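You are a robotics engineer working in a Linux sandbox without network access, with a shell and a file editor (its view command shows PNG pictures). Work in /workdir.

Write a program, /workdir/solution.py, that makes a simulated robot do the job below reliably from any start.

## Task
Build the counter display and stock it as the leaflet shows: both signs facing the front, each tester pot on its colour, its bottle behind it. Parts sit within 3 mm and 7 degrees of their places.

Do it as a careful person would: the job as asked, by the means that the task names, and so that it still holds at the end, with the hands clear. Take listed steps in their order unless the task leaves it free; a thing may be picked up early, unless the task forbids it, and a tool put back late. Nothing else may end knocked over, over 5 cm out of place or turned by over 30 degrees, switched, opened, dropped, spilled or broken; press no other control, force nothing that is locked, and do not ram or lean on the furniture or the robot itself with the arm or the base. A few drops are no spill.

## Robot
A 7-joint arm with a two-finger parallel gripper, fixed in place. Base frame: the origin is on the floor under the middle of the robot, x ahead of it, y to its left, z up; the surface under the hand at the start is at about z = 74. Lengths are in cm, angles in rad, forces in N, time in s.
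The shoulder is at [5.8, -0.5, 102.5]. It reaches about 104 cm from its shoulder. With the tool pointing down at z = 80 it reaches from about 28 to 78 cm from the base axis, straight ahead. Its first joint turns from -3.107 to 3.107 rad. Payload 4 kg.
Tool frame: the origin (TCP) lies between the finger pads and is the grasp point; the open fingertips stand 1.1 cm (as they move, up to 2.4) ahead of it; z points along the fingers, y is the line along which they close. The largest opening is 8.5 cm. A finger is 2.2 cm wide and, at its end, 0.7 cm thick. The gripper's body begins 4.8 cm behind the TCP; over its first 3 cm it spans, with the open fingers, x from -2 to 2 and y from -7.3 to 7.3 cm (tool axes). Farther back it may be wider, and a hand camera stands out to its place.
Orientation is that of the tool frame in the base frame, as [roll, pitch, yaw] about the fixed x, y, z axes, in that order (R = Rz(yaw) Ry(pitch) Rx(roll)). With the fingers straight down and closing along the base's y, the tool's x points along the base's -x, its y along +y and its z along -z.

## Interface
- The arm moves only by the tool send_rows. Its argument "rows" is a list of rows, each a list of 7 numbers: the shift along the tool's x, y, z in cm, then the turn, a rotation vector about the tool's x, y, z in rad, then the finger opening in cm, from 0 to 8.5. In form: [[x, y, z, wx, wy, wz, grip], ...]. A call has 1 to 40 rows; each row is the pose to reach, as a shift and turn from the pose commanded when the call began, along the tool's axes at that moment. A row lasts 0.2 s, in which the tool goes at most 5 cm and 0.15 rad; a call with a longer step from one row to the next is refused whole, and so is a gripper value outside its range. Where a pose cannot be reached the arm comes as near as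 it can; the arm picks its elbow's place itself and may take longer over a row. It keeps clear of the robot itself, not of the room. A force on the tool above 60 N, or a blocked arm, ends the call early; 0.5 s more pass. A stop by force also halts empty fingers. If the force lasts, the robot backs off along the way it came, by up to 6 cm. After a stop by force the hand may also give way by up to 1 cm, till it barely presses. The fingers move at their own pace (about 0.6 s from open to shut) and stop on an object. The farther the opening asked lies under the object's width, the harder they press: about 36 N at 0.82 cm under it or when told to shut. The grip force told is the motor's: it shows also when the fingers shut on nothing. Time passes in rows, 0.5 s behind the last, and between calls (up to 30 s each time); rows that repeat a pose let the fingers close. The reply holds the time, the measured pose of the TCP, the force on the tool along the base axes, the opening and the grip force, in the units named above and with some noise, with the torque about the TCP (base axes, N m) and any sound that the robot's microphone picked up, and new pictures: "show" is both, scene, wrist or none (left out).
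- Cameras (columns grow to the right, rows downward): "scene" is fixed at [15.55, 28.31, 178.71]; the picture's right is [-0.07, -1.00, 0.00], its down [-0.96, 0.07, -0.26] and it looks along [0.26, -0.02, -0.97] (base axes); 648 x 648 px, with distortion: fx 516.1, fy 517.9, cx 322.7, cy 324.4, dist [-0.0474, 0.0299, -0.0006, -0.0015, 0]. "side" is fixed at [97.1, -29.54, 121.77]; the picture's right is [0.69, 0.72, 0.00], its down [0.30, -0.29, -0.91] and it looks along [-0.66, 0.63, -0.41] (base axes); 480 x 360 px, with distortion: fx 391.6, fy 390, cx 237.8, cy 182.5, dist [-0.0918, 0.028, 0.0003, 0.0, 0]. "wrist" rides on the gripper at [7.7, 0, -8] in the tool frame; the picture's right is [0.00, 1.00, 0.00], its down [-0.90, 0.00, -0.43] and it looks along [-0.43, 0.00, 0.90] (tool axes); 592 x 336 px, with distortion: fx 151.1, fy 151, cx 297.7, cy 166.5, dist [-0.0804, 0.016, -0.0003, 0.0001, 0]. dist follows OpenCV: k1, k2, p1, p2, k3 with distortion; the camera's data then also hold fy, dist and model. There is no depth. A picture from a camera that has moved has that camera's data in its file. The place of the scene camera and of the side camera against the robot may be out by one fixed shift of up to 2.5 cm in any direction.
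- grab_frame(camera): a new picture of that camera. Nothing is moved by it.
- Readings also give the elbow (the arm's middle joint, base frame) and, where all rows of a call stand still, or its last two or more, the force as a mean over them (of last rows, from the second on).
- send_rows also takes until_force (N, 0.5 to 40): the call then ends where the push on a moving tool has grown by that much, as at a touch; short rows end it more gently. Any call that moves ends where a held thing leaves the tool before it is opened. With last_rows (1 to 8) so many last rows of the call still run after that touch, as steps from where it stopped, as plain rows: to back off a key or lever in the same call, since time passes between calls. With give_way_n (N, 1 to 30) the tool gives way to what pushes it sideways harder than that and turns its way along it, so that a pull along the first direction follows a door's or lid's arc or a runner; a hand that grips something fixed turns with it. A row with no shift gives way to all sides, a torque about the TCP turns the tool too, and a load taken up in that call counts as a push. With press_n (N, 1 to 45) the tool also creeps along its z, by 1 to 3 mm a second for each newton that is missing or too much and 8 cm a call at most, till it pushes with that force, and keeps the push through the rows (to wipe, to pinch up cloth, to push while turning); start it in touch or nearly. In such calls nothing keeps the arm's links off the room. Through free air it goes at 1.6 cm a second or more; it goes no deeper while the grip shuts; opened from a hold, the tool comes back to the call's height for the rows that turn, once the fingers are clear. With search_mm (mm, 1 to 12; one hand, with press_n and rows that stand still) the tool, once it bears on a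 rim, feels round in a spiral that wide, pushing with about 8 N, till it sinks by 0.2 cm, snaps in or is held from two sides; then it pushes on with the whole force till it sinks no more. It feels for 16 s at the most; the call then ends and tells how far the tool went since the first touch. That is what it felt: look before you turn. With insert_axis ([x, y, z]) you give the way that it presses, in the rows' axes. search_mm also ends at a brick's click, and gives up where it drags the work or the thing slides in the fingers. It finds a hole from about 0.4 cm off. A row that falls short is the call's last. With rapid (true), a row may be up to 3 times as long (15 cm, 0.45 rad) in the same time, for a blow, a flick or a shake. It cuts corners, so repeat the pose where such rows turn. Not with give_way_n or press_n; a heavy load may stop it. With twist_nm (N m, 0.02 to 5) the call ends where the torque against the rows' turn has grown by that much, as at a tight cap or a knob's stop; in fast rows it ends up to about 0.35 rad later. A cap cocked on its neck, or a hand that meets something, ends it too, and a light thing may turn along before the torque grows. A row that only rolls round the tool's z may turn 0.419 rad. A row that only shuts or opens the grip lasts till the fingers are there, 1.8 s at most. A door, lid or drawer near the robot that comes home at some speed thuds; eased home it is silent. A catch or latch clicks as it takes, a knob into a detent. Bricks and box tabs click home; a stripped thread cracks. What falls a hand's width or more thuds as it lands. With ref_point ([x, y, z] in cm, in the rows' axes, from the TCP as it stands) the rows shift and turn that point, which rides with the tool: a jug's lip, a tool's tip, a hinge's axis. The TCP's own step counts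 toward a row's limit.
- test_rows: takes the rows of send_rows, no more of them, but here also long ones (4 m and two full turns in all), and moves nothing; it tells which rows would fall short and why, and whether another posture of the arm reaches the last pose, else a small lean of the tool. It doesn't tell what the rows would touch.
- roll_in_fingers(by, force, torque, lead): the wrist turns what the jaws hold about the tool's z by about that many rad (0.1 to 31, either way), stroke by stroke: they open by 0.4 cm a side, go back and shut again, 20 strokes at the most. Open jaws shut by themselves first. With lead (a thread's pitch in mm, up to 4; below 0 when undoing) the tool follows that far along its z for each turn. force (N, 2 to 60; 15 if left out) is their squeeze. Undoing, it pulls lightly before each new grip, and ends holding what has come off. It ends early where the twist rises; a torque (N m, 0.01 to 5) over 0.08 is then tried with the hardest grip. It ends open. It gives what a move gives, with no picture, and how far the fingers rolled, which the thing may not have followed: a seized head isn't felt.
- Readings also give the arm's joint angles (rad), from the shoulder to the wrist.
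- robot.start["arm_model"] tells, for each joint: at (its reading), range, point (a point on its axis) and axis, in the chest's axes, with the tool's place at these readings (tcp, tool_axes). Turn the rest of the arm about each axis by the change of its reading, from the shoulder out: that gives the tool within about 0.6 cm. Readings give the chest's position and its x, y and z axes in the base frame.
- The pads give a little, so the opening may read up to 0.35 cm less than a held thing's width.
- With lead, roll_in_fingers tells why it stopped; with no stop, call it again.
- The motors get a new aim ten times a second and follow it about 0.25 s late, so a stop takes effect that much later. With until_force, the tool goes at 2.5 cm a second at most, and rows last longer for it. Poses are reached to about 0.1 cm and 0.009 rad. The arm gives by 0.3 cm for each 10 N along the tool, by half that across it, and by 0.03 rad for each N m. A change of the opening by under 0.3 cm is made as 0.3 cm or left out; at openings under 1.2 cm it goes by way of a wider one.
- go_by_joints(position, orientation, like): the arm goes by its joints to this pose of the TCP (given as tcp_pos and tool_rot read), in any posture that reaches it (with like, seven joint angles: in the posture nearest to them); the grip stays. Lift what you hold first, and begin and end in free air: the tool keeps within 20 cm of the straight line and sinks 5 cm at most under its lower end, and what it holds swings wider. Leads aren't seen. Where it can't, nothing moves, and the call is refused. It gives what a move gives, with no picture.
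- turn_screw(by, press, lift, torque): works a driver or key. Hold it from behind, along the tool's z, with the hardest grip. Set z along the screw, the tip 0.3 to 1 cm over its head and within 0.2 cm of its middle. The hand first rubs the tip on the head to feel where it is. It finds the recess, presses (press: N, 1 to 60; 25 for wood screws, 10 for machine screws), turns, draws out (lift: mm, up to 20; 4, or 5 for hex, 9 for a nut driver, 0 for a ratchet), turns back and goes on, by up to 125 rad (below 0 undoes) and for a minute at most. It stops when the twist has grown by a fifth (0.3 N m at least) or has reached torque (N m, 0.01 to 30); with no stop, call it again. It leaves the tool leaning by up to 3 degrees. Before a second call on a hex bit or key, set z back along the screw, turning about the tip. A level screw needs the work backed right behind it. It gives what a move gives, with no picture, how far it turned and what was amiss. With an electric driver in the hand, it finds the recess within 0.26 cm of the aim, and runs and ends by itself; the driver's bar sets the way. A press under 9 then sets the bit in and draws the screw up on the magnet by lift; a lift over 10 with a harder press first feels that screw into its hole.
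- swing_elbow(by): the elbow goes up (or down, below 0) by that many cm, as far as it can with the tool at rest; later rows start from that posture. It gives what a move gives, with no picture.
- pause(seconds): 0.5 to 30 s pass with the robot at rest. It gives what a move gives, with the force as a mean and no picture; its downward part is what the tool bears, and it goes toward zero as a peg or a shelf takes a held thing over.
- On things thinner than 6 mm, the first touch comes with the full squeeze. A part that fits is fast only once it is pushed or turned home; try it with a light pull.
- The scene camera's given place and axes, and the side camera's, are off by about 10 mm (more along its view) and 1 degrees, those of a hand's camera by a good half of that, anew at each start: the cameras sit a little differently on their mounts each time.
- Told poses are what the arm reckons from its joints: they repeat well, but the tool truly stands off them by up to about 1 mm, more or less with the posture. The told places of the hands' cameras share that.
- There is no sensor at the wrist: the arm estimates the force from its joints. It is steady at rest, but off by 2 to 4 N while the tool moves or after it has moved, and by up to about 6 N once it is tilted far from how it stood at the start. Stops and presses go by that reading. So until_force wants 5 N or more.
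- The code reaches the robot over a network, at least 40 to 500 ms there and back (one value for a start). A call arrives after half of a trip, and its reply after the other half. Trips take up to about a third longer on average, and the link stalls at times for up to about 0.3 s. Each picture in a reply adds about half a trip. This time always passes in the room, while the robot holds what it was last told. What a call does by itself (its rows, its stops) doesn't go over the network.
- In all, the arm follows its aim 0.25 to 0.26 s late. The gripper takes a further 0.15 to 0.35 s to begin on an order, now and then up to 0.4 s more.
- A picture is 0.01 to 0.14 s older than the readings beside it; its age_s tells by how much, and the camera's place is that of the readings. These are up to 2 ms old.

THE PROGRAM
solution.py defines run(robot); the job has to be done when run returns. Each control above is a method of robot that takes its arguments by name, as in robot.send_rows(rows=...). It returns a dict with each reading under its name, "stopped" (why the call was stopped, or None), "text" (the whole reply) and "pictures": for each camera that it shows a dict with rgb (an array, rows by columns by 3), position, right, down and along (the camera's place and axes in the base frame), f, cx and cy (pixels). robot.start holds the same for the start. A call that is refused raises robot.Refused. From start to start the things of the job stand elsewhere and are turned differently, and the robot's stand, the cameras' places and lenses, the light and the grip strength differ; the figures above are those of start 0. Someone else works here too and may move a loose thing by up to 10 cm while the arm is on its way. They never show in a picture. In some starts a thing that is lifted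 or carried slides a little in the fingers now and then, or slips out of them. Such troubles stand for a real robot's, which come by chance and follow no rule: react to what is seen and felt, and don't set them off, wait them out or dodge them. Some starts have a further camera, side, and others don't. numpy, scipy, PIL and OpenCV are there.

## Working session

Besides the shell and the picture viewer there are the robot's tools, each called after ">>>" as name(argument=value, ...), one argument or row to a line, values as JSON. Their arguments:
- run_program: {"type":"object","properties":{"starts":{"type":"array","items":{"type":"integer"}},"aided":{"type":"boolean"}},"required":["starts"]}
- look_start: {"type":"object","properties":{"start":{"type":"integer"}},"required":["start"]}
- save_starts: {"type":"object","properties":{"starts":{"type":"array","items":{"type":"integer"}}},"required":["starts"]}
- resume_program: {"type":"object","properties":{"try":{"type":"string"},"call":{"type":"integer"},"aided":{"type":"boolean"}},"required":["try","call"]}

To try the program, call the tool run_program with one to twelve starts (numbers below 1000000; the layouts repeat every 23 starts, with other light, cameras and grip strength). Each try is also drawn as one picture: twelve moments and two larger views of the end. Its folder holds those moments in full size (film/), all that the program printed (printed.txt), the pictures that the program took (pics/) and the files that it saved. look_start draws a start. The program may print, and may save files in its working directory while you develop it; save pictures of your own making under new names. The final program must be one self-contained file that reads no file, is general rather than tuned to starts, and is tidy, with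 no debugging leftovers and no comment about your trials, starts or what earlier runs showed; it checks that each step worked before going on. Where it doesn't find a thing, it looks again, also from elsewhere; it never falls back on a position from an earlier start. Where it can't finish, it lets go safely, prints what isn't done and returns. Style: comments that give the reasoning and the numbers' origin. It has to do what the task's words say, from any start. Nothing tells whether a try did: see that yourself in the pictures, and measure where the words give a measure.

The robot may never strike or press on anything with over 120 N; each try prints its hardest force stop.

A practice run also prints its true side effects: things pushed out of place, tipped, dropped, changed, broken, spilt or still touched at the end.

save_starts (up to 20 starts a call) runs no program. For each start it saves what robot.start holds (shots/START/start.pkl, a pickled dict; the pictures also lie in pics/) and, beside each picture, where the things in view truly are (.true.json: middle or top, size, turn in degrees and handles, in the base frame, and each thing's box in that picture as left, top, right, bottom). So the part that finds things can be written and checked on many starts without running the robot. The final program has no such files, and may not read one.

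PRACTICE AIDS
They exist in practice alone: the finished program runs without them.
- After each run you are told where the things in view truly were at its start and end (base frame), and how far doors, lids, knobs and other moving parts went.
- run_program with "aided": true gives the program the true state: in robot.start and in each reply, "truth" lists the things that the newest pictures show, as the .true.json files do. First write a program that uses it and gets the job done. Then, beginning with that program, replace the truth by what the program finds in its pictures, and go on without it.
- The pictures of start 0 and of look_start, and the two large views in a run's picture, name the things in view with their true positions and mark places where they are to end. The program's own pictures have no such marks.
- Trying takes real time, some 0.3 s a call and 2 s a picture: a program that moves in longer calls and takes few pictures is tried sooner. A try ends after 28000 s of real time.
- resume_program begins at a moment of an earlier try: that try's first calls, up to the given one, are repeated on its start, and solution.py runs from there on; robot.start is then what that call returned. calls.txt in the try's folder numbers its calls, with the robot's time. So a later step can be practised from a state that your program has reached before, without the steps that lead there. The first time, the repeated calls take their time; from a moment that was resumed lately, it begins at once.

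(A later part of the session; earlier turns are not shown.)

```bash
cd /workdir/dev; cat p2_vision.py p3_arm.py
```

```text
# ---------------------------------------------------------------- seeing

class Lens:
    """A camera's told data and the corrections to them: mount (6), focal length, centre (2), bloom."""

    def __init__(self, picture, carrier):
        told = np.eye(4)
        told[:3] = np.stack([picture[k] for k in ("right", "down", "along", "position")], 1)
        self.told = inv(carrier) @ twist(untwist(told))
        self.focal = np.array([picture["f"], picture.get("fy", picture["f"])])
        self.centre = np.array([picture["cx"], picture["cy"]])
        self.dist = picture.get("dist", np.zeros(5))
        self.white = np.ones(3)
        self.correct(np.zeros(10))

    def correct(self, fix):
        self.fix, self.mount = fix, self.told @ twist(fix)

    def project(self, points):
        """Pixels of points in the camera's frame; what is behind or far aside lands off the picture."""
        depth = np.maximum(points[..., 2], 1e-3)
        x, y = np.clip(points[..., 0] / depth, -3, 3), np.clip(points[..., 1] / depth, -3, 3)
        k1, k2, p1, p2, k3 = self.dist
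        rr = x * x + y * y
        gain = 1 + rr * (k1 + rr * (k2 + rr * k3))
        bent = np.stack([x * gain + 2 * p1 * x * y + p2 * (rr + 2 * x * x),
                         y * gain + p1 * (rr + 2 * y * y) + 2 * p2 * x * y], -1)
        return bent * self.focal * (1 + self.fix[6]) + self.centre + self.fix[7:9]


class View:
    """A picture with the pose of what carries its camera, and what stood in front of it."""

    def __init__(self, picture, lens, carrier, screens):
        self.rgb, self.lens, self.carrier, self.screens = picture["rgb"].astype(np.float32), lens, carrier, screens

    @property
    def camera(self):
        return self.carrier @ self.lens.mount

    def project(self, points):
        return self.lens.project(apply(inv(self.camera), points))

    def sample(self, pixels):
        """Colours at a 2-d array of pixels, less the colour cast."""
        pixels = np.clip(pixels, -9, 9999).astype(np.float32)
        return cv2.remap(self.rgb, pixels[..., 0], pixels[..., 1], cv2.INTER_CUBIC,
                         borderMode=cv2.BORDER_REPLICATE) / self.lens.white

    def sees(self, points, others=()):
        """Which points lie in the picture with neither the robot nor another thing in front."""
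        pixels = self.project(points)
        free = ((pixels > 5) & (pixels < np.array(self.rgb.shape[1::-1]) - 6)).all(-1)
        for things, grow, upto in ((self.screens, 0.2, 1.0), (others, 0.06, 0.985)):
            for thing in things:
                back = inv(thing.place)
                free &= ~thing.shape.blocks(apply(back, self.camera[:3, 3]), apply(back, points), grow, upto)
        return free


class Match:
    """A shape's edges paired with the edges found within `reach` pixels of them in one view."""

    def __init__(self, view, thing, place, reach, others=()):
        points, tangents, ways, signed = thing.shape.edges(apply(inv(place), view.camera[:3, 3]))
        seen = view.sees(apply(place, points), others) & (points[:, 2] > thing.sunk - 0.01)
        for other in others:  # the rim of a filled hole is no clear edge
            seen &= other.distance(apply(place, points)) > 0.25
        self.view, self.points, self.expected = view, points[seen], int(seen.sum())
        self.found = self.normals = np.zeros((0, 2))
        self.fall = np.zeros(0)
        if not self.expected:
            return
        at, along, out = (view.project(apply(place, self.points + 0.02 * d))
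                          for d in (0, tangents[seen], ways[seen]))
        along = unit(along - at)
        normals = along[:, ::-1] * [1, -1]
        normals *= np.sign(((out - at) * normals).sum(1))[:, None]
        steps = np.arange(-reach - 1.5, reach + 1.51, 0.25)
        lines = at[:, None] + steps[:, None] * normals[:, None]
        profile = np.mean([view.sample(lines + k * along[:, None]) for k in (-0.8, 0, 0.8)], axis=0)
        slope = gaussian_filter1d(profile, 2, axis=1, order=1) * 4  # grey levels a pixel
        strength = norm(slope, axis=2)
        peak = (strength == maximum_filter(strength, (1, 3))) & (np.abs(steps) <= reach)
        peak &= ~(signed[seen, None] & (slope[..., 0] > 0))
        # Grain reaches about 4 levels a pixel. Among clear edges the nearest wins.
        merit = (peak & (strength > 6)) * np.minimum(strength, 25) * np.exp(-(steps / reach) ** 2)
        i = np.flatnonzero(merit.max(1) > 0)
        j = merit[i].argmax(1)
        a, b, c = (strength[i, j + k] for k in (-1, 0, 1))
        offset = steps[j] + 0.125 * (a - c) / np.minimum(a - 2 * b + c, -1e-6)
        self.points, self.normals = self.points[i], normals[i]
        self.found = at[i] + offset[:, None] * self.normals
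        self.fall = -slope[i, j].sum(1) / b / np.sqrt(3)  # 1 where it gets darker outward

    def misses(self, place):
        """Pixels from each found edge to the model's. Bright faces bloom a little over dark ones."""
        gap = ((self.view.project(apply(place, self.points)) - self.found) * self.normals).sum(1)
        return gap + self.view.lens.fix[9] * self.fall


class Fit:
    """A shape's pose fitted to the edges in some views.

    `slack` is the doubt in the guess, in cm along and rad about the axes of `frame`, which is the shape's
    own unless given. `support` is the share of the edges due to be seen that were found in place.
    """

    def __init__(self, thing, guess, views, slack, reaches=(5, 3, 2, 1.5), others=(), frame=None):
        frame = guess if frame is None else frame
        slack, v, within = np.array(slack, float), np.zeros(6), inv(frame) @ guess
        for reach in reaches:
            matches = [Match(view, thing, frame @ twist(v) @ within, reach, others) for view in views]
            for scale in (reach / 2, reach / 4, reach / 5):
                places = [frame @ twist(v + d) @ within for d in np.vstack([np.zeros(6), 1e-4 * np.eye(6)])]
                miss, *moved = (np.concatenate([m.misses(place) for m in matches]) for place in places)
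                slopes = (np.array(moved) - miss) / 1e-4
                # Neighbouring points share their errors, so each counts as good to one pixel only.
                weighed = slopes / (1 + (miss / scale) ** 2)
                v = v - np.linalg.solve(weighed @ slopes.T + np.diag(slack ** -2), weighed @ miss + v / slack ** 2)
        self.place, self.expected = frame @ twist(v) @ within, sum(m.expected for m in matches)
        miss = np.concatenate([m.misses(self.place) for m in matches])
        self.support = (1 / (1 + (miss / 0.8) ** 4)).sum() / max(self.expected, 25 * len(views))


def best_fit(fits):
    return max(fits, key=lambda fit: fit.support)


def calibrate(lens, sightings):
    """Corrects the lens so that all views agree on the level base; gives the base's pose.

    A sighting is a view with the base's pose as that view alone shows it. Views with the hand turned
    and leaning tell the mount's errors from the base's place.
    """
    slack = np.array([1, 1, 1.5, 0.015, 0.015, 0.015, 0.003, 1, 1, 0.3, 9, 9, 3, 0.3])
    matches = [Match(view, Thing(BASE), seen, 2) for view, seen in sightings]
    guess = pose(sightings[0][1][:3, 3], yaw_of(sightings[0][1]))
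    x = np.r_[lens.fix, np.zeros(4)]

    def settle(x):
        lens.correct(x[:10].copy())
        return guess @ pose(x[10:13], x[13])

    def misses(x, scale):
        base = settle(x)
        miss = np.concatenate([m.misses(base) for m in matches])
        return np.r_[np.sign(miss) * scale * np.sqrt(np.log1p((miss / scale) ** 2)), x / slack]

    for scale in (3, 0.5):
        x = least_squares(misses, x, args=(scale,), x_scale=slack, max_nfev=15).x
        matches = [Match(view, Thing(BASE), settle(x), 1.5) for view, _ in sightings]
    return settle(x)


def hue_of(rgb):
    """The colour less its grey, as a complex number: its angle is the hue, its size the saturation."""
    r, g, b = rgb[..., 0], rgb[..., 1], rgb[..., 2]
    return (r - (g + b) / 2 + 0.866j * (g - b)) / (rgb.max(-1) + 30)


def likeness(thing, rgb):
    """A value that is higher on the thing's top than around it; 1 is a clear contrast."""
    if thing.hue is not None:
        turned = hue_of(rgb) * np.exp(-1j * thing.hue)
        return np.maximum(turned.real - 0.9 * np.abs(turned.imag), 0) / 0.04
    if thing.shape.holes:
        return (2.5 * rgb[..., 0] - 1.5 * rgb[..., 2]) / 25  # wood: bright, and more red than blue
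    return rgb.min(-1) / 15  # white


def candidates(thing, rest, views, middle, radius, count):
    """The likeliest poses, best first, of a thing that rests as `rest`, but for a shift and a turn about z.

    The views are laid onto level cuts through the thing, where they agree on the cut only; its
    outline is then compared with every place and turn.
    """
    shape = thing.shape
    cell, blur = (0.3, 1.3) if shape.holes else (0.2, 0.9)
    solids = shape.solids if thing.hue is None else shape.tinted
    skin = apply(rest, np.vstack([solid.skin() for solid in solids]))
    low, high = skin[:, 2].min(), skin[:, 2].max() - 0.01
    standing = abs(rest[2, 2]) > 0.5
    # A bottle's pale cap alone is too faint; a lying tester is widest at its axis.
    shares = (0.5,) if shape.is_round and not standing else (1, 0.8, 0.6) if shape is BOTTLE else (1,)

    def outline(picture):
        return cv2.GaussianBlur(picture, (0, 0), blur) - cv2.GaussianBlur(picture, (0, 0), 3 * blur)

    def plane(extent, share):
        line = np.arange(-int(extent / cell), int(extent / cell) + 1) * cell
        return np.stack([*np.meshgrid(line, line), np.full((len(line),) * 2, low + share * (high - low))], -1)

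    size = norm(skin[:, :2], axis=1).max()
    total, weight = 0, 0.5 * len(shares)
    for share, view in itertools.product(shares, views):
        ground = plane(radius + size, share) + [middle[0], middle[1], 0]
        free = cv2.resize(view.sees(ground[::4, ::4]).astype(np.float32), ground.shape[:2])
        total = total + free * np.tanh(outline(likeness(thing, view.sample(view.project(ground)))))
        weight = weight + free
    evidence = (total / weight).astype(np.float32)
    cut = apply(inv(rest), plane(size + 1.5, shares[len(shares) // 2]))
    inside = np.min([solid.distance(cut) for solid in solids], axis=0)
    for hole in shape.holes:
        inside = np.maximum(inside, -hole.distance(cut))
    stencil = outline(cv2.GaussianBlur((inside < 0).astype(np.float32), (0, 0), 0.5))
    stencil /= np.abs(stencil).sum()
    span = 2 * np.pi if shape.holes or shape.is_round and not standing else 0 if shape.is_round else np.pi
    best, best_yaw = np.full(evidence.shape, -1, np.float32), np.zeros(evidence.shape)
    for yaw in np.arange(0, span + 1e-3, 2 * cell / size):  # from turn to turn the ends move by 2 cells
        turn = cv2.getRotationMatrix2D((len(stencil) // 2,) * 2, -np.degrees(yaw), 1)
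        score = cv2.filter2D(evidence, -1, cv2.warpAffine(stencil, turn, stencil.shape), borderType=0)
        best_yaw[score > best] = yaw
        best = np.maximum(best, score)
    peaks = np.argwhere((best == maximum_filter(best, int(2 / cell))) & (best > 0.05))
    peaks = sorted(map(tuple, peaks), key=lambda k: -best[k])[:count]
    return [(pose((*ground[k][:2], 0), best_yaw[k]) @ rest, best[k]) for k in peaks]


def foot_line(views, frame, length):
    """The clearest line ahead of the frame where a grey shadow ends at something bright: its pose and score (0..1)."""
    cell = 0.25
    ground = apply(frame, np.stack(np.meshgrid(np.arange(0, 30, cell), np.arange(-50, 50, cell), 0), -1)[:, :, 0])
    total, weight = 0, 0.5
    for view in views:
        rgb = view.sample(view.project(ground))
        free = cv2.resize(view.sees(ground[::4, ::4]).astype(np.float32), ground.shape[1::-1])
        rise = gaussian_filter1d(np.log(rgb[..., 0].clip(0) + 30), 1.5, axis=1, order=1) / cell
        grey = np.roll(abs(hue_of(rgb)) < 0.15, 5, axis=1)  # the edge of a coloured mat does not count
        total, weight = total + free * grey * np.tanh(rise / 0.1), weight + free
    evidence, half, found = (total / weight).astype(np.float32), int(length / 2 / cell), []
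    for yaw in np.arange(-0.6, 0.6, 0.015):
        stencil, end = np.zeros((2 * half + 1,) * 2, np.float32), half * np.array([-np.sin(yaw), np.cos(yaw)])
        cv2.line(stencil, np.int32(np.round(half - end)), np.int32(np.round(half + end)), 1)
        score = cv2.filter2D(evidence, -1, stencil / stencil.sum(), borderType=0)
        found.append((pose(ground.reshape(-1, 3)[score.argmax()], yaw_of(frame) + yaw), score.max()))
    return max(found, key=lambda pair: pair[1])


def colour_at(points, views, others=()):
    """The median colour of these points over all views; black where none sees them."""
    colours = np.vstack([view.sample(view.project(points)[None])[0][view.sees(points, others)] for view in views])
    return np.median(colours, axis=0) if len(colours) else np.zeros(3)


def has_its_hue(thing, place, views, others):
    """Whether a tester there would show its own colour. The five hues lie 0.9 rad or more apart."""
    skin = np.vstack([solid.skin() for solid in thing.shape.tinted])
    hue = hue_of(colour_at(apply(place, skin[skin[:, 2] > 0.7 * thing.shape.height]), views,
                           [*others, Thing(thing.shape, place)]))
    return abs(hue) > 0.04 and abs(wrap(np.angle(hue) - thing.hue)) < 0.45


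def print_on(sign, view, others):
    """How teal the face is that the sign turns to the view: 0.1 or more between the letters, 0 if blank."""
    half = sign.shape.half
    face = [(x * half[0], 0, z * half[2]) for x in np.linspace(-0.9, 0.9, 19) for z in (1.1, 1.4, 1.7)]
    face = apply(sign.place, face)
    red, green, _ = view.sample(view.project(face)[None])[0][view.sees(face, others)].T
    return np.percentile((green - red) / (green + red + 10), 75) if len(red) else 0.0


# ---------------------------------------------------------------- moving

class Trouble(Exception):
    """A step did not work as planned."""


class Stuck(Trouble):
    """A trouble that more of the same is unlikely to cure."""


class Halt(Exception):
    """The job cannot go on safely."""


def tool_pose(at, heading, lean=0.0, roll=0.0):
    """Fingers down, the camera's side toward `heading`; `lean` tips the wrist to the camera's side."""
    return pose(at, heading, lean, np.pi + roll)


def angles_of(tool):
    """The tool's heading, lean and roll."""
    return np.array([yaw_of(tool), -np.arcsin(np.clip(tool[2, 0], -1, 1)), np.arctan2(-tool[2, 1], -tool[2, 2])])


def backed(tool, length):
    """The pose drawn back upward, square to the line on which the fingers close."""
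    return pose(length * unit(UP - tool[2, 1] * tool[:3, 1])) @ tool


class Arm:
    """Moves the tool to poses in the base frame and keeps the newest readings."""

    def __init__(self, robot):
        self.robot = robot
        self.read(robot.start)
        model = robot.start["arm_model"]
        joints = np.array(model["point"]) + robot.start["chest position"]
        self.shoulder = joints[1]
        self.upper, self.fore, self.hand = norm(np.diff([*joints[1:6:2], self.tool[:3, 3]], axis=0), axis=1)
        self.wrist_range = model["range"][5][1] - 0.12
        self.grip = 8.5
        self.lens = Lens(robot.start["pictures"]["wrist"], self.tool)

    def read(self, reply):
        roll, pitch, yaw = reply["tool_rot"]
        self.tool, self.width, self.reply = pose(reply["tcp_pos"], yaw, pitch, roll), reply["width"], reply

    def wrist(self, tool):
        return tool[:3, 3] - self.hand * tool[:3, 2] - self.shoulder

    def bearing(self, point):
        return np.arctan2(*(point - self.shoulder)[1::-1])

    def winding(self, tool):
        """About what the last joint reads at this pose."""
        return wrap(angles_of(tool)[0] - self.bearing(self.wrist(tool) + self.shoulder))

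    def reaches(self, tool):
        """Whether the arm gets there with its elbow up and bent, and its wrist bent inward and within range."""
        wrist = self.wrist(tool)
        far, outward = norm(wrist), unit(wrist * [1, 1, 0])
        if far > self.upper + self.fore - 1.5 or norm(wrist[:2]) < 24:
            return False
        dip = np.arccos((far ** 2 + self.fore ** 2 - self.upper ** 2) / (2 * far * self.fore))  # by the law of cosines
        rise = np.arcsin(wrist[2] / far) - dip
        forearm, under = np.cos(rise) * outward + np.sin(rise) * UP, np.sin(rise) * outward - np.cos(rise) * UP
        return forearm @ tool[:3, 2] > np.cos(self.wrist_range) and under @ tool[:3, 2] > 0.1

    def within_reach(self, tool):
        """The pose, if need be leaned by up to 0.4 rad and then shifted, so that the wrist is nearer to mid-range."""
        level = self.wrist(tool) * [1, 1, 0]
        way, eased = (52 - norm(level)) * unit(level), tool
        for k in np.arange(0.01, 1.4, 0.01):
            if self.reaches(eased):
                break
            eased = twist([*tool[:3, 3] + max(k - 0.4, 0) * way, *min(k, 0.4) * np.cross(UP, unit(way))])
            eased[:3, :3] = eased[:3, :3] @ tool[:3, :3]
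        return eased

    def path(self, start, goals, pace, eased=False):
        """Poses a row apart on straight lines through the goals; the last joint never passes its stop."""
        at, angles, poses = start[:3, 3], angles_of(start), []
        last_joint = self.reply["joint angles"][6]
        winding = last_joint + wrap(self.winding(start) - last_joint)
        for goal in goals:
            shift, turn = goal[:3, 3] - at, wrap(angles_of(goal) - angles)
            spin = self.winding(goal) - winding
            spin = wrap(spin) if abs(wrap(spin)) < 0.3 else spin  # no full turn for a small correction
            turn[0], winding = spin + wrap(turn[0] - spin), winding + spin
            rows = max(norm(shift) / pace, norm(turn) / 0.125, 1)
            t = np.linspace(0, 1, 1 + int(np.ceil(rows + 2 * eased)))[1:]
            if eased and len(t) > 3:  # the first and last two rows are shorter, so nothing jerks in the grip
                t = np.cumsum(np.r_[1 / 3, 2 / 3, np.ones(len(t) - 4), 2 / 3, 1 / 3]) / (len(t) - 2)
            poses += [self.within_reach(tool_pose(at + k * shift, *(angles + k * turn))) for k in t]
            at, angles = at + shift, angles + turn
        return poses

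    def follow(self, poses, grip=None, show="none", **options):
        """Sends the poses as rows. Tells whether they all ran."""
        self.grip = self.grip if grip is None else float(np.clip(grip, 0, 8.5))
        poses, before = list(poses), self.tool
        while poses:
            rows = []
            # A rotation vector jumps at half a turn, so a call ends before that.
            while poses and len(rows) < 40 and not (rows and norm(rows[-1][3:6]) > 2.8):
                step = untwist(inv(before) @ poses[0])
                share = max(norm(step[:3]) / 4.8, norm(step[3:]) / 0.14)  # a row may have 5 cm and 0.15 rad
                before = poses.pop(0) if share <= 1 else before @ twist(step / np.ceil(share))
                rows.append([*untwist(inv(self.tool) @ before).tolist(), self.grip])
            try:
                self.read(self.robot.send_rows(rows=rows, show="none" if poses else show, **options))
            except self.robot.Refused as refusal:
                raise Trouble(f"a move was refused: {refusal}") from refusal
            note("rows", len(rows), options, self.reply)  #D
            short, before = untwist(inv(self.tool) @ before), self.tool
            if self.reply["stopped"] or norm(short[:3]) > 1.5 or norm(short[3:]) > 0.06:
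                return False
        return True

    def move(self, *goals, pace=4.0, rest=2, **options):
        poses = self.path(self.tool, goals, pace, "until_force" not in options)
        return self.follow(poses + poses[-1:] * rest, **options)

    def stay(self, rows, **options):
        return self.follow([self.tool] * rows, **options)

    def view_from(self, tool, opening, picture=None):
        picture = picture or self.robot.start["pictures"]["wrist"]
        return View(picture, self.lens, tool, [Thing(hand_shape(round(opening, 1)), tool)])

    def view(self):
        """The hand camera's picture of the last reply, or a new one."""
        pictures = self.reply["pictures"] or {}
        if "wrist" not in pictures:
            pictures = self.robot.grab_frame(camera="wrist")["pictures"]
        view = self.view_from(self.tool, self.width, pictures["wrist"])
        keep_view(view, self)  #D
        return view

    def aimed(self, target, heading, lean, distance):
        """The tool's pose at which the camera has the target that far off, 0.2 rad above the fingers' picture."""
        turned = tool_pose((0, 0, 0), heading, lean)
        camera = turned @ self.lens.mount
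        return pose(target - apply(camera, distance * unit(np.array([0, -0.2, 1])))) @ turned
```

```bash
cd /workdir/dev; cat p4_bench.py
```

```text
# ---------------------------------------------------------------- knowing what is where

TABLE = 74.0  # as told; the base's fitted pose gives the exact height
TRAY = 0.4  # the height of a tray's floor

# Doubts in a pose, in cm along and rad about its axes.
UNCORRECTED = (2, 2, 2, 0.03, 0.03, 0.1)  # as seen by the camera with its told data
LEVEL = (1, 1, 0.05, 0.003, 0.003, 0.1)  # of a thing that stands level at a known height
FIXED = (1e-3,) * 6
NUDGED = (0.1, 0.1, 0.05, 0.003, 0.003, 0.01)  # of one that was measured a moment ago
TUMBLED = (2, 2, 0.7, 0.25, 0.25, 0.3)  # of one that has fallen
SLID = (0.08, 0.04, 0.12, 0.003, 0.06, 0.003)  # in the tool's axes: between the pads a thing can only slide
FROM_AFAR = (8, 5, 3, 2, 1.5)  # pixels within which edges are sought, round by round; 8 are 1 cm at 19 cm

# floor: height of the part's foot over the table in its tray; sunk: its depth in its holder there;
# rests: its other ways to lie; proof: the least sum of outline score and edge support for a find.
Looks = collections.namedtuple("Looks", "floor sunk rests proof")
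ON_SIDE, ON_FACE, OVERTURNED = pose(pitch=np.pi / 2), pose(roll=np.pi / 2), pose(pitch=np.pi)
LOOKS = {
    SIDE: Looks(0.6, 1.05, [ON_SIDE], 1.0),
    STEP: Looks(TRAY, 0, [], 1.0),
    HEADER: Looks(0.6, 1.05, [ON_FACE, inv(ON_FACE)], 0.95),
    SIGN: Looks(0.6, 1.05, [ON_FACE, inv(ON_FACE)], 1.0),
    POT: Looks(TRAY, 0, [ON_SIDE, OVERTURNED], 0.65),
    BOTTLE: Looks(TRAY, 0, [ON_SIDE, OVERTURNED], 0.65),
}


def resting(shape, turn, height):
    """The shape so turned, with its middle over the origin and its lowest point at that height."""
    points = apply(turn, shape.skin)
    low = 0 if turn[2, 2] > 0.99 else points[:, 2].min()
    return pose((*-apply(turn, shape.half[2] * UP)[:2], height - low)) @ turn


class Bench:
    """What stands where on the table, and the looks and free moves that keep this up to date."""

    def __init__(self, robot):
        self.robot, self.arm = robot, Arm(robot)
        self.base, self.table = Thing(BASE), TABLE
        self.sides = [Thing(SIDE), Thing(SIDE)]
        self.step, self.header, self.sign = Thing(STEP), Thing(HEADER), Thing(SIGN)
        self.bottles, self.pots = [Thing(BOTTLE) for _ in range(5)], [Thing(POT) for _ in range(5)]
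        self.parts = [self.step, self.header, self.sign, *self.sides, *self.pots, *self.bottles]
        self.held = self.in_hand = None
        self.leaflet = None
        self.strip = self.away = None  # the step's place in its tray; the way along the trays, away from the robot
        self.bumps = []  # where the fingertips have met something that has no model, such as a tray's rim

    def others(self, *but):
        return [t for t in (self.base, *self.parts) if t.place is not None and t not in but]

    def riders(self, host):
        """All that has been put on the host, and on those in turn."""
        return [rider for t in self.parts if t.host is host for rider in (t, *self.riders(t))]

    def relocate(self, thing, place):
        for rider in self.riders(thing):
            rider.place = place @ inv(thing.place) @ rider.place
        thing.place = place

    def lose(self, thing):
        if thing.place is not None:
            thing.last, thing.place, thing.host = thing.place, None, None

    # ------------------------------------------------------------ keeping clear

    def clearance(self, tools, opening, but=None):
        """The gap around the hand at these poses."""
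        return self.gap(np.vstack([apply(tool, hand_shape(round(opening, 1)).skin) for tool in tools]), but)

    def gap(self, points, but=None):
        """The least distance, up to 3 cm, from the points to the room. What is lost counts where it was last."""
        least = min(3.0, points[:, 2].min() - self.table, self.leaflet.distance(points).min() if self.leaflet else 3.0)
        lost = [Thing(t.shape, t.last) for t in self.parts if t.place is None and t.last is not None]
        for thing in self.others(self.held, but) + lost + self.bumps:
            near = norm(points - thing.middle, axis=1) < norm(thing.shape.half) + 3
            if near.any():
                least = min(least, thing.distance(points[near]).min())
        return least

    def room(self, tool, opening):
        """The gap around the hand and what it holds; that has to pass 0.5 cm higher, over the trays' holders."""
        gap = self.clearance([tool], opening)
        if self.held:
            load = apply(tool @ self.in_hand, self.held.shape.skin)
            gap = min(gap, self.gap(load), load[:, 2].min() - self.table - 0.5)
        return gap

    def climb(self, tool, rise, opening):
        """Goals that lead up from the pose without losing room: straight up, or else first aside. None if none do."""
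        arm, need = self.arm, min(self.room(tool, opening), 1) - 0.1
        for shift in (np.zeros(3), *4 * around(8), *8 * around(8)):
            aside = arm.within_reach(pose(shift) @ tool)
            goals = [aside] * bool(shift.any()) + [arm.within_reach(raised(aside, rise))]
            if arm.reaches(goals[-1]) and all(self.room(step, opening) > need for step in arm.path(tool, goals, 1.5)):
                return goals
        return None

    def is_free(self, start, goal, opening):
        """Whether the straight way leaves 2 cm of room; near an end that has less, it has to gain from there."""
        way = [start, *self.arm.path(start, [goal], 2)]
        steps = [untwist(inv(a) @ b) for a, b in zip(way, way[1:])]
        gone = np.cumsum([0] + [max(norm(s[:3]), 10 * norm(s[3:])) for s in steps])
        needs = np.minimum(self.room(start, opening) + 0.3 * gone, self.room(goal, opening) + 0.3 * (gone[-1] - gone))
        return all(self.room(tool, opening) > min(need, 2) - 0.1 for tool, need in zip(way, needs))

    def go(self, goal, grip=None, **options):
        """Goes up, across and down to the goal, on the lowest such way that is free."""
        opening, ends = max(self.arm.width, grip or 0), (self.arm.tool, self.arm.within_reach(goal))
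        # An empty hand stays over a bottle's height, in case one has been moved into its way.
        rises = [(0 if self.held else max(self.table + 10 - end[2, 3], 0)) + np.arange(0, 26, 2.5) for end in ends]
        climb = functools.cache(lambda k, rise: self.climb(ends[k], rise, opening) if rise else [])
        for first, last in sorted(itertools.product(*rises), key=sum):
            up, down = climb(0, first), climb(1, last)
            if up is not None and down is not None and self.is_free([ends[0], *up][-1], [ends[1], *down][-1], opening):
                note("   go", first, len(up), last, len(down))  #D
                return self.move(*up, *down[::-1], ends[1], grip=grip, **options)
        raise Trouble("the hand has no free way")

    def move(self, *goals, **options):
        if not self.arm.move(*goals, **options):
            raise Trouble(self.arm.reply["stopped"] or "the arm fell short")

    # ------------------------------------------------------------ looking

    def view(self):
        if self.held:
            self.held.place = self.arm.tool @ self.in_hand
        return self.arm.view()

    def look(self, goal, grip=0):
        self.go(goal, None if self.held else grip, rest=3, show="wrist")
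        return self.view()

    def look_at(self, point, heading, lean, distance):
        """A view of the point, from farther off if the hand has no room or might meet a part whose place is unknown."""
        tallest = max([BOTTLE.height] + [t.shape.height for t in self.parts if t.place is None and t.last is not None])
        for distance in np.arange(distance, 50):
            goal = self.arm.within_reach(self.arm.aimed(point, heading, lean, distance))
            if self.room(goal, self.arm.width if self.held else 0) > 2 and goal[2, 3] > self.table + tallest + 4.5:
                break
        return self.look(goal)

    def look_round(self, point):
        """Three slanting views and one from above; between them they tell the height of what they show."""
        bearing = self.arm.bearing(point)
        turns = ((-2.1, 0.25), (-0.7, -0.25), (0.2, 0.25), (2.1, 0.25))
        order = 1 if self.arm.winding(self.arm.tool) < 0 else -1
        return [self.look_at(point, bearing + turn, lean, 21) for turn, lean in turns[::order]]

    def look_over(self, bearing, turn=0.0, lean=-0.5, radius=40):
        """A wide view from 26 cm over the table, well over the tallest part."""
        at = self.arm.shoulder + radius * np.array([np.cos(bearing), np.sin(bearing), 0])
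        return self.look(tool_pose((*at[:2], self.table + 26), bearing + turn, lean))

    def look_wide(self, middle):
        """Views of the table on both sides of the middle."""
        return [self.look_over(self.arm.bearing(middle) + d, turn, lean, radius) for d, turn, lean, radius in
                ((-0.5, 0, -0.5, 40), (-0.3, -1.5, -0.2, 52), (0.5, 0, -0.5, 40), (0.3, 1.5, -0.2, 52))]

    # ------------------------------------------------------------ the first survey

    def survey(self):
        """Finds the base, corrects the hand camera on it, reads its colours and finds the parts."""
        for _ in range(3):
            views, sightings = self.correct_camera()
            # They disagree if the base was moved between them.
            fits = [Fit(self.base, self.base.place, [view], FIXED, (1.5,)) for view, _ in sightings]
            note("agree", np.array([f.support for f in fits]))  #D
            if len(fits) >= 5 and min(fit.support for fit in fits) > 0.65:
                break
        else:
            raise Halt("the views of the base do not agree")
        self.read_colours(views, [view for view, _ in sightings])
        if not self.spot(self.step, views, self.base.middle, 45):
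            self.find(self.step)
        self.strip = pose(self.step.place[:3, 3], yaw_of(self.step.place))
        self.away = self.strip[:3, 0] * np.sign(self.strip[:3, 0] @ (self.base.middle - self.arm.shoulder))
        self.find_leaflet(views)
        for thing in self.parts:
            if thing is not self.step:
                self.spot(thing, views, self.base.middle, 45)

    def sight_base(self, view, middle, radius):
        """The view with the base's pose as it alone shows it, as a list of one or none."""
        fits = [Fit(self.base, guess, [view], UNCORRECTED, (14, 9, 5, 3, 2, 1.5))
                for guess, _ in candidates(self.base, pose(self.table * UP), [view], middle, radius, 3)]
        return [(view, fit.place) for fit in sorted(fits, key=lambda f: -f.support) if fit.support > 0.7][:1]

    def correct_camera(self):
        """Gives the wide views, and the sightings of the base on which the camera was corrected."""
        arm, scene = self.arm, self.robot.start["pictures"]["scene"]
        arm.lens.correct(np.zeros(10))
        self.table = TABLE
        aim = scene["position"] + np.array(scene["along"]) * (TABLE - scene["position"][2]) / scene["along"][2]
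        for shift in (0, -0.7, 0.7, -1.4, 1.4):
            view = self.look_over(arm.bearing(aim) + shift)
            first = self.sight_base(view, view.camera[:3, 3], 40)
            if first:
                break
        else:
            raise Halt("the base is nowhere to be seen")
        middle = first[0][1][:3, 3]
        views = [view, *self.look_wide(middle)]
        more = [sighting for view in views[1:] for sighting in self.sight_base(view, middle, 6)]
        self.base.place = calibrate(arm.lens, first + more)
        note("cal", arm.lens.fix, off_truth(self.base))  #D
        middle, sightings = self.base.middle, list(first)
        # From as near as shows the whole base, and from all round it.
        rounds = ((1.5, 0.45, 20), (1.5, -0.3, 19), (0, -0.2, 19), (-1.6, 0.1, 19), (-2.6, 0.45, 20))
        for turn, lean, distance in rounds:
            view = self.look_at(middle, arm.bearing(middle) + turn, lean, distance)
            fit = Fit(self.base, self.base.place, [view], (1, 1, 1, 0.02, 0.02, 0.03), (7, 4, 2, 1.5))
            if fit.support > 0.7:
                sightings.append((view, fit.place))
        self.base.place = calibrate(arm.lens, sightings)
        self.table = self.base.place[2, 3]
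        note("cal", len(sightings), arm.lens.fix, off_truth(self.base))  #D
        return views, sightings

    def read_colours(self, wide, close):
        """Takes the grey table and trays for white, then gives each tester the hue of its well's dot."""
        line = np.arange(-30, 31)
        ground = np.stack([*np.meshgrid(line, line), np.zeros((61, 61))], -1) + self.base.place[:3, 3]
        colours = np.vstack([view.sample(view.project(ground))[view.sees(ground)] for view in wide])
        colours = colours[colours.min(1) > 50]
        self.arm.lens.white *= np.median(colours / colours.mean(1, keepdims=True), axis=0)
        for i, (pot, bottle) in enumerate(zip(self.pots, self.bottles)):
            dot = apply(self.base.place, 0.4 * around(8) + [(i - 2) * PITCH, BASE_WELL_Y, 1])
            pot.hue = bottle.hue = np.angle(hue_of(colour_at(dot, close)))
        note("hues", np.degrees([p.hue for p in self.pots]))  #D

    def find_leaflet(self, views):
        """The leaflet stands beyond the kit. If its foot is not clearly seen, it is taken to stand close behind it."""
        far = max((apply(t.place, t.shape.skin) @ self.away).max() for t in (self.base, self.step))
        edge = pose(self.base.place[:3, 3], np.arctan2(*self.away[1::-1]))
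        edge = edge @ pose((far - self.base.middle @ self.away, 0, 0))
        foot, score = foot_line(views, edge, 42)
        note("leaflet", score, untwist(inv(edge) @ foot))  #D
        self.leaflet = Thing(LEAFLET, (foot if score > 0.45 else edge @ pose((5, 0, 0))) @ pose(pitch=0.33))

    # ------------------------------------------------------------ finding

    def shows(self, view, thing):
        """Whether enough of the thing's outline is in view to tell if it is there."""
        return Match(view, thing, thing.place, 1.5, self.others(thing)).expected >= 25

    def refit(self, thing, views, slack, least=0.45, reaches=(5, 3, 2, 1.5)):
        """Measures a thing anew where it should be. Tells whether it is there."""
        frame = pose(thing.place[:3, 3], yaw_of(thing.place))
        fit = Fit(thing, thing.place, views, slack, reaches, self.others(thing), frame)
        note("fit", thing.shape.name, "sup", fit.support, fit.expected, "d", untwist(inv(thing.place) @ fit.place), off_truth(thing, fit.place))  #D
        if fit.support > least:
            self.relocate(thing, fit.place)
        return fit.support > least

    def slack_of(self, thing):
        """Where a loose thing may be off: in a holder a plate has play to lean, and a fallen thing is free."""
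        if tilt_of(thing.place) > 0.2 or not thing.sunk and tilt_of(thing.place) > 0.02:
            return 0.5, 0.5, 0.15, 0.04, 0.04, 0.1
        slack = list(LEVEL)
        if thing.sunk:
            slack[4 if thing.shape is SIDE else 3] = 0.04
        return slack

    def guesses(self, thing, views, middle, radius, fallen):
        """Where these views show such a part, as it stands in its tray or, if `fallen`, in any way. Likeliest first."""
        shape, looks, others = thing.shape, LOOKS[thing.shape], self.others(thing)
        # Many white things look like a side's narrow top, so it needs more candidates.
        rests = [(np.eye(4), looks.floor, 20 if shape is SIDE else 8, False)]
        if fallen:
            levels = [TRAY / 2, BASE.height] + [STEP_TOP] * (self.step.host is not None)
            rests += [(turn, level, 3, True) for turn, level in itertools.product([np.eye(4), *looks.rests], levels)]
        found = []
        for turn, level, count, free in rests:
            # Of an overturned pot only the white underside shows from above.
            sought = Thing(shape) if shape is POT and turn is OVERTURNED else thing
            places = candidates(sought, resting(shape, turn, self.table + level), views, middle, radius, count)
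            if shape is BOTTLE and turn is ON_SIDE:  # only its edges tell its cap from its foot
                places += [(place @ pose(shape.height * UP) @ OVERTURNED, score) for place, score in places]
            for place, score in places:
                guess = Thing(shape, place, thing.hue, 0 if free else looks.sunk)
                if free:
                    fit = Fit(guess, place, views, TUMBLED, FROM_AFAR, others, pose(guess.middle, yaw_of(place)))
                else:
                    fit = Fit(guess, place, views, self.slack_of(guess), others=others)
                # Freer guesses all fit a little better.
                guess.place, merit = fit.place, fit.support + score - 0.06 * free
                guess.log = (round(float(merit), 2), round(float(fit.support), 2), round(float(np.degrees(tilt_of(fit.place)))), fit.expected)  #D
                if merit > looks.proof and self.is_plausible(guess, views, others):
                    found.append((merit, guess))
        found = [guess for _, guess in sorted(found, key=lambda pair: -pair[0])]
        note("spot", shape.name, [g.log for g in found[:3]], off_truth(thing, found[0].place) if found else "NONE")  #D
        return [g for k, g in enumerate(found) if all(norm(g.middle - better.middle) > 4 for better in found[:k])]

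    def spot(self, thing, views, middle, radius, fallen=False):
        """Takes the likeliest guess for the part's pose. Tells whether there is one."""
        for guess in self.guesses(thing, views, middle, radius, fallen)[:1]:
            thing.place, thing.sunk = guess.place, guess.sunk
        return thing.place is not None

    def is_plausible(self, guess, views, others):
        """Within reach, not in the table nor in another thing nor a drawing on the leaflet, and of the right colour."""
        core = apply(guess.place, np.linspace(0.4, 0.9, 4)[:, None] * guess.shape.height * UP)
        return (norm((guess.middle - self.arm.shoulder)[:2]) < 92
                and apply(guess.place, guess.shape.skin)[:, 2].min() > self.table - 0.5
                and all(t.distance(core).min() > 0.15 for t in others)
                and not (self.leaflet and self.leaflet.distance(core).max() < -1)
                and (guess.hue is None or has_its_hue(guess, guess.place, views, others)))

    def spot_base(self, views):
        """Looks for the base, with what is on it, within the 10 cm that it may have been moved."""
        base, fits = self.base, []
        for guess, _ in [(base.place, 0), *candidates(base, pose(self.table * UP), views, base.middle, 13, 5)]:
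            riders = [Thing(t.shape, guess @ inv(base.place) @ t.place) for t in self.riders(base)]
            fits.append(Fit(base, guess, views, LEVEL, FROM_AFAR, riders + [self.held] * bool(self.held)))
        fit = best_fit(fits)
        note("base?", fit.support, fit.expected, off_truth(base, fit.place))  #D
        if fit.support > 0.65 and fit.expected > 80:
            self.relocate(base, fit.place)
            return True
        return False

    def find_base(self):
        middle = self.base.middle
        front = yaw_of(self.base.place) - np.pi / 2
        for heading, lean in ((front + 0.4, 0), (front - 1.2, -0.2), (front + 1.6, -0.2), (front + 2.7, -0.2)):
            if self.spot_base([self.look_at(middle, heading, lean, 28)]):
                return
        if not self.spot_base(self.look_wide(middle)):
            raise Halt("the base is nowhere to be seen")

    def take_stock(self, views, middle):
        """Checks what else stands near the middle, as it may have been moved or knocked over too."""
        loose = [t for t in self.others(self.held) if t.host is None or t.hue is not None]
        near = [t for t in loose if norm((t.middle - middle)[:2]) < 16]
        moved = []
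        for thing in near:
            fit = Fit(thing, thing.place, views, self.slack_of(thing), others=self.others(thing))
            if fit.expected > 80 and fit.support < 0.45:
                moved.append(thing)
        note("stock", len(near), [t.shape.name for t in moved])  #D
        if self.base in moved:
            moved.remove(self.base)
            self.spot_base(views)
        for thing in moved:
            self.lose(thing)
        for thing in moved:
            if not self.spot(thing, views, thing.last[:3, 3], 12, fallen=True):
                thing.place = thing.last  # an obstacle still; it is looked for when its turn comes

    def find_near(self, thing, point):
        """Looks for a part from close by. One that shows at the edge of these views gets views of its own."""
        for _ in range(2):
            point = np.r_[point[:2], self.table + 2]
            views = self.look_round(point)
            self.take_stock(views, point)
            if not self.spot(thing, views, point, 14, fallen=True):
                break
            if norm((thing.middle - point)[:2]) < 8:
                return True
            point, thing.place = thing.middle, None
        return False

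    def find(self, thing):
        """Looks for a part around its last place, then at what is most like it on the whole table."""
        self.lose(thing)
        if thing.last is None or not self.find_near(thing, thing.last[:3, 3]):
            guesses = self.guesses(thing, self.look_wide(self.base.middle), self.base.middle, 45, True)
            if not any(self.find_near(thing, guess.middle) for guess in guesses[:3]):
                raise Stuck("it is nowhere to be seen")

    def face(self, sign):
        """Looks at a sign's face, and at the other if this one is blank; turns its pose to have the print in front."""
        if (self.base.middle - sign.middle) @ sign.place[:3, 1] > 0:
            sign.place = sign.place @ pose(yaw=np.pi)
        for _ in range(2):
            view = self.look_at(sign.middle + 0.2 * sign.shape.height * UP, yaw_of(sign.place) - np.pi / 2, 0.55, 16)
            there = self.refit(sign, [view], self.slack_of(sign), 0.4)
            note("print", print_on(sign, view, self.others(sign)))  #D
            if there and print_on(sign, view, self.others(sign)) > 0.05:
                return view
            sign.place = sign.place @ pose(yaw=np.pi)
        raise Trouble("its print is not to be seen")
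```

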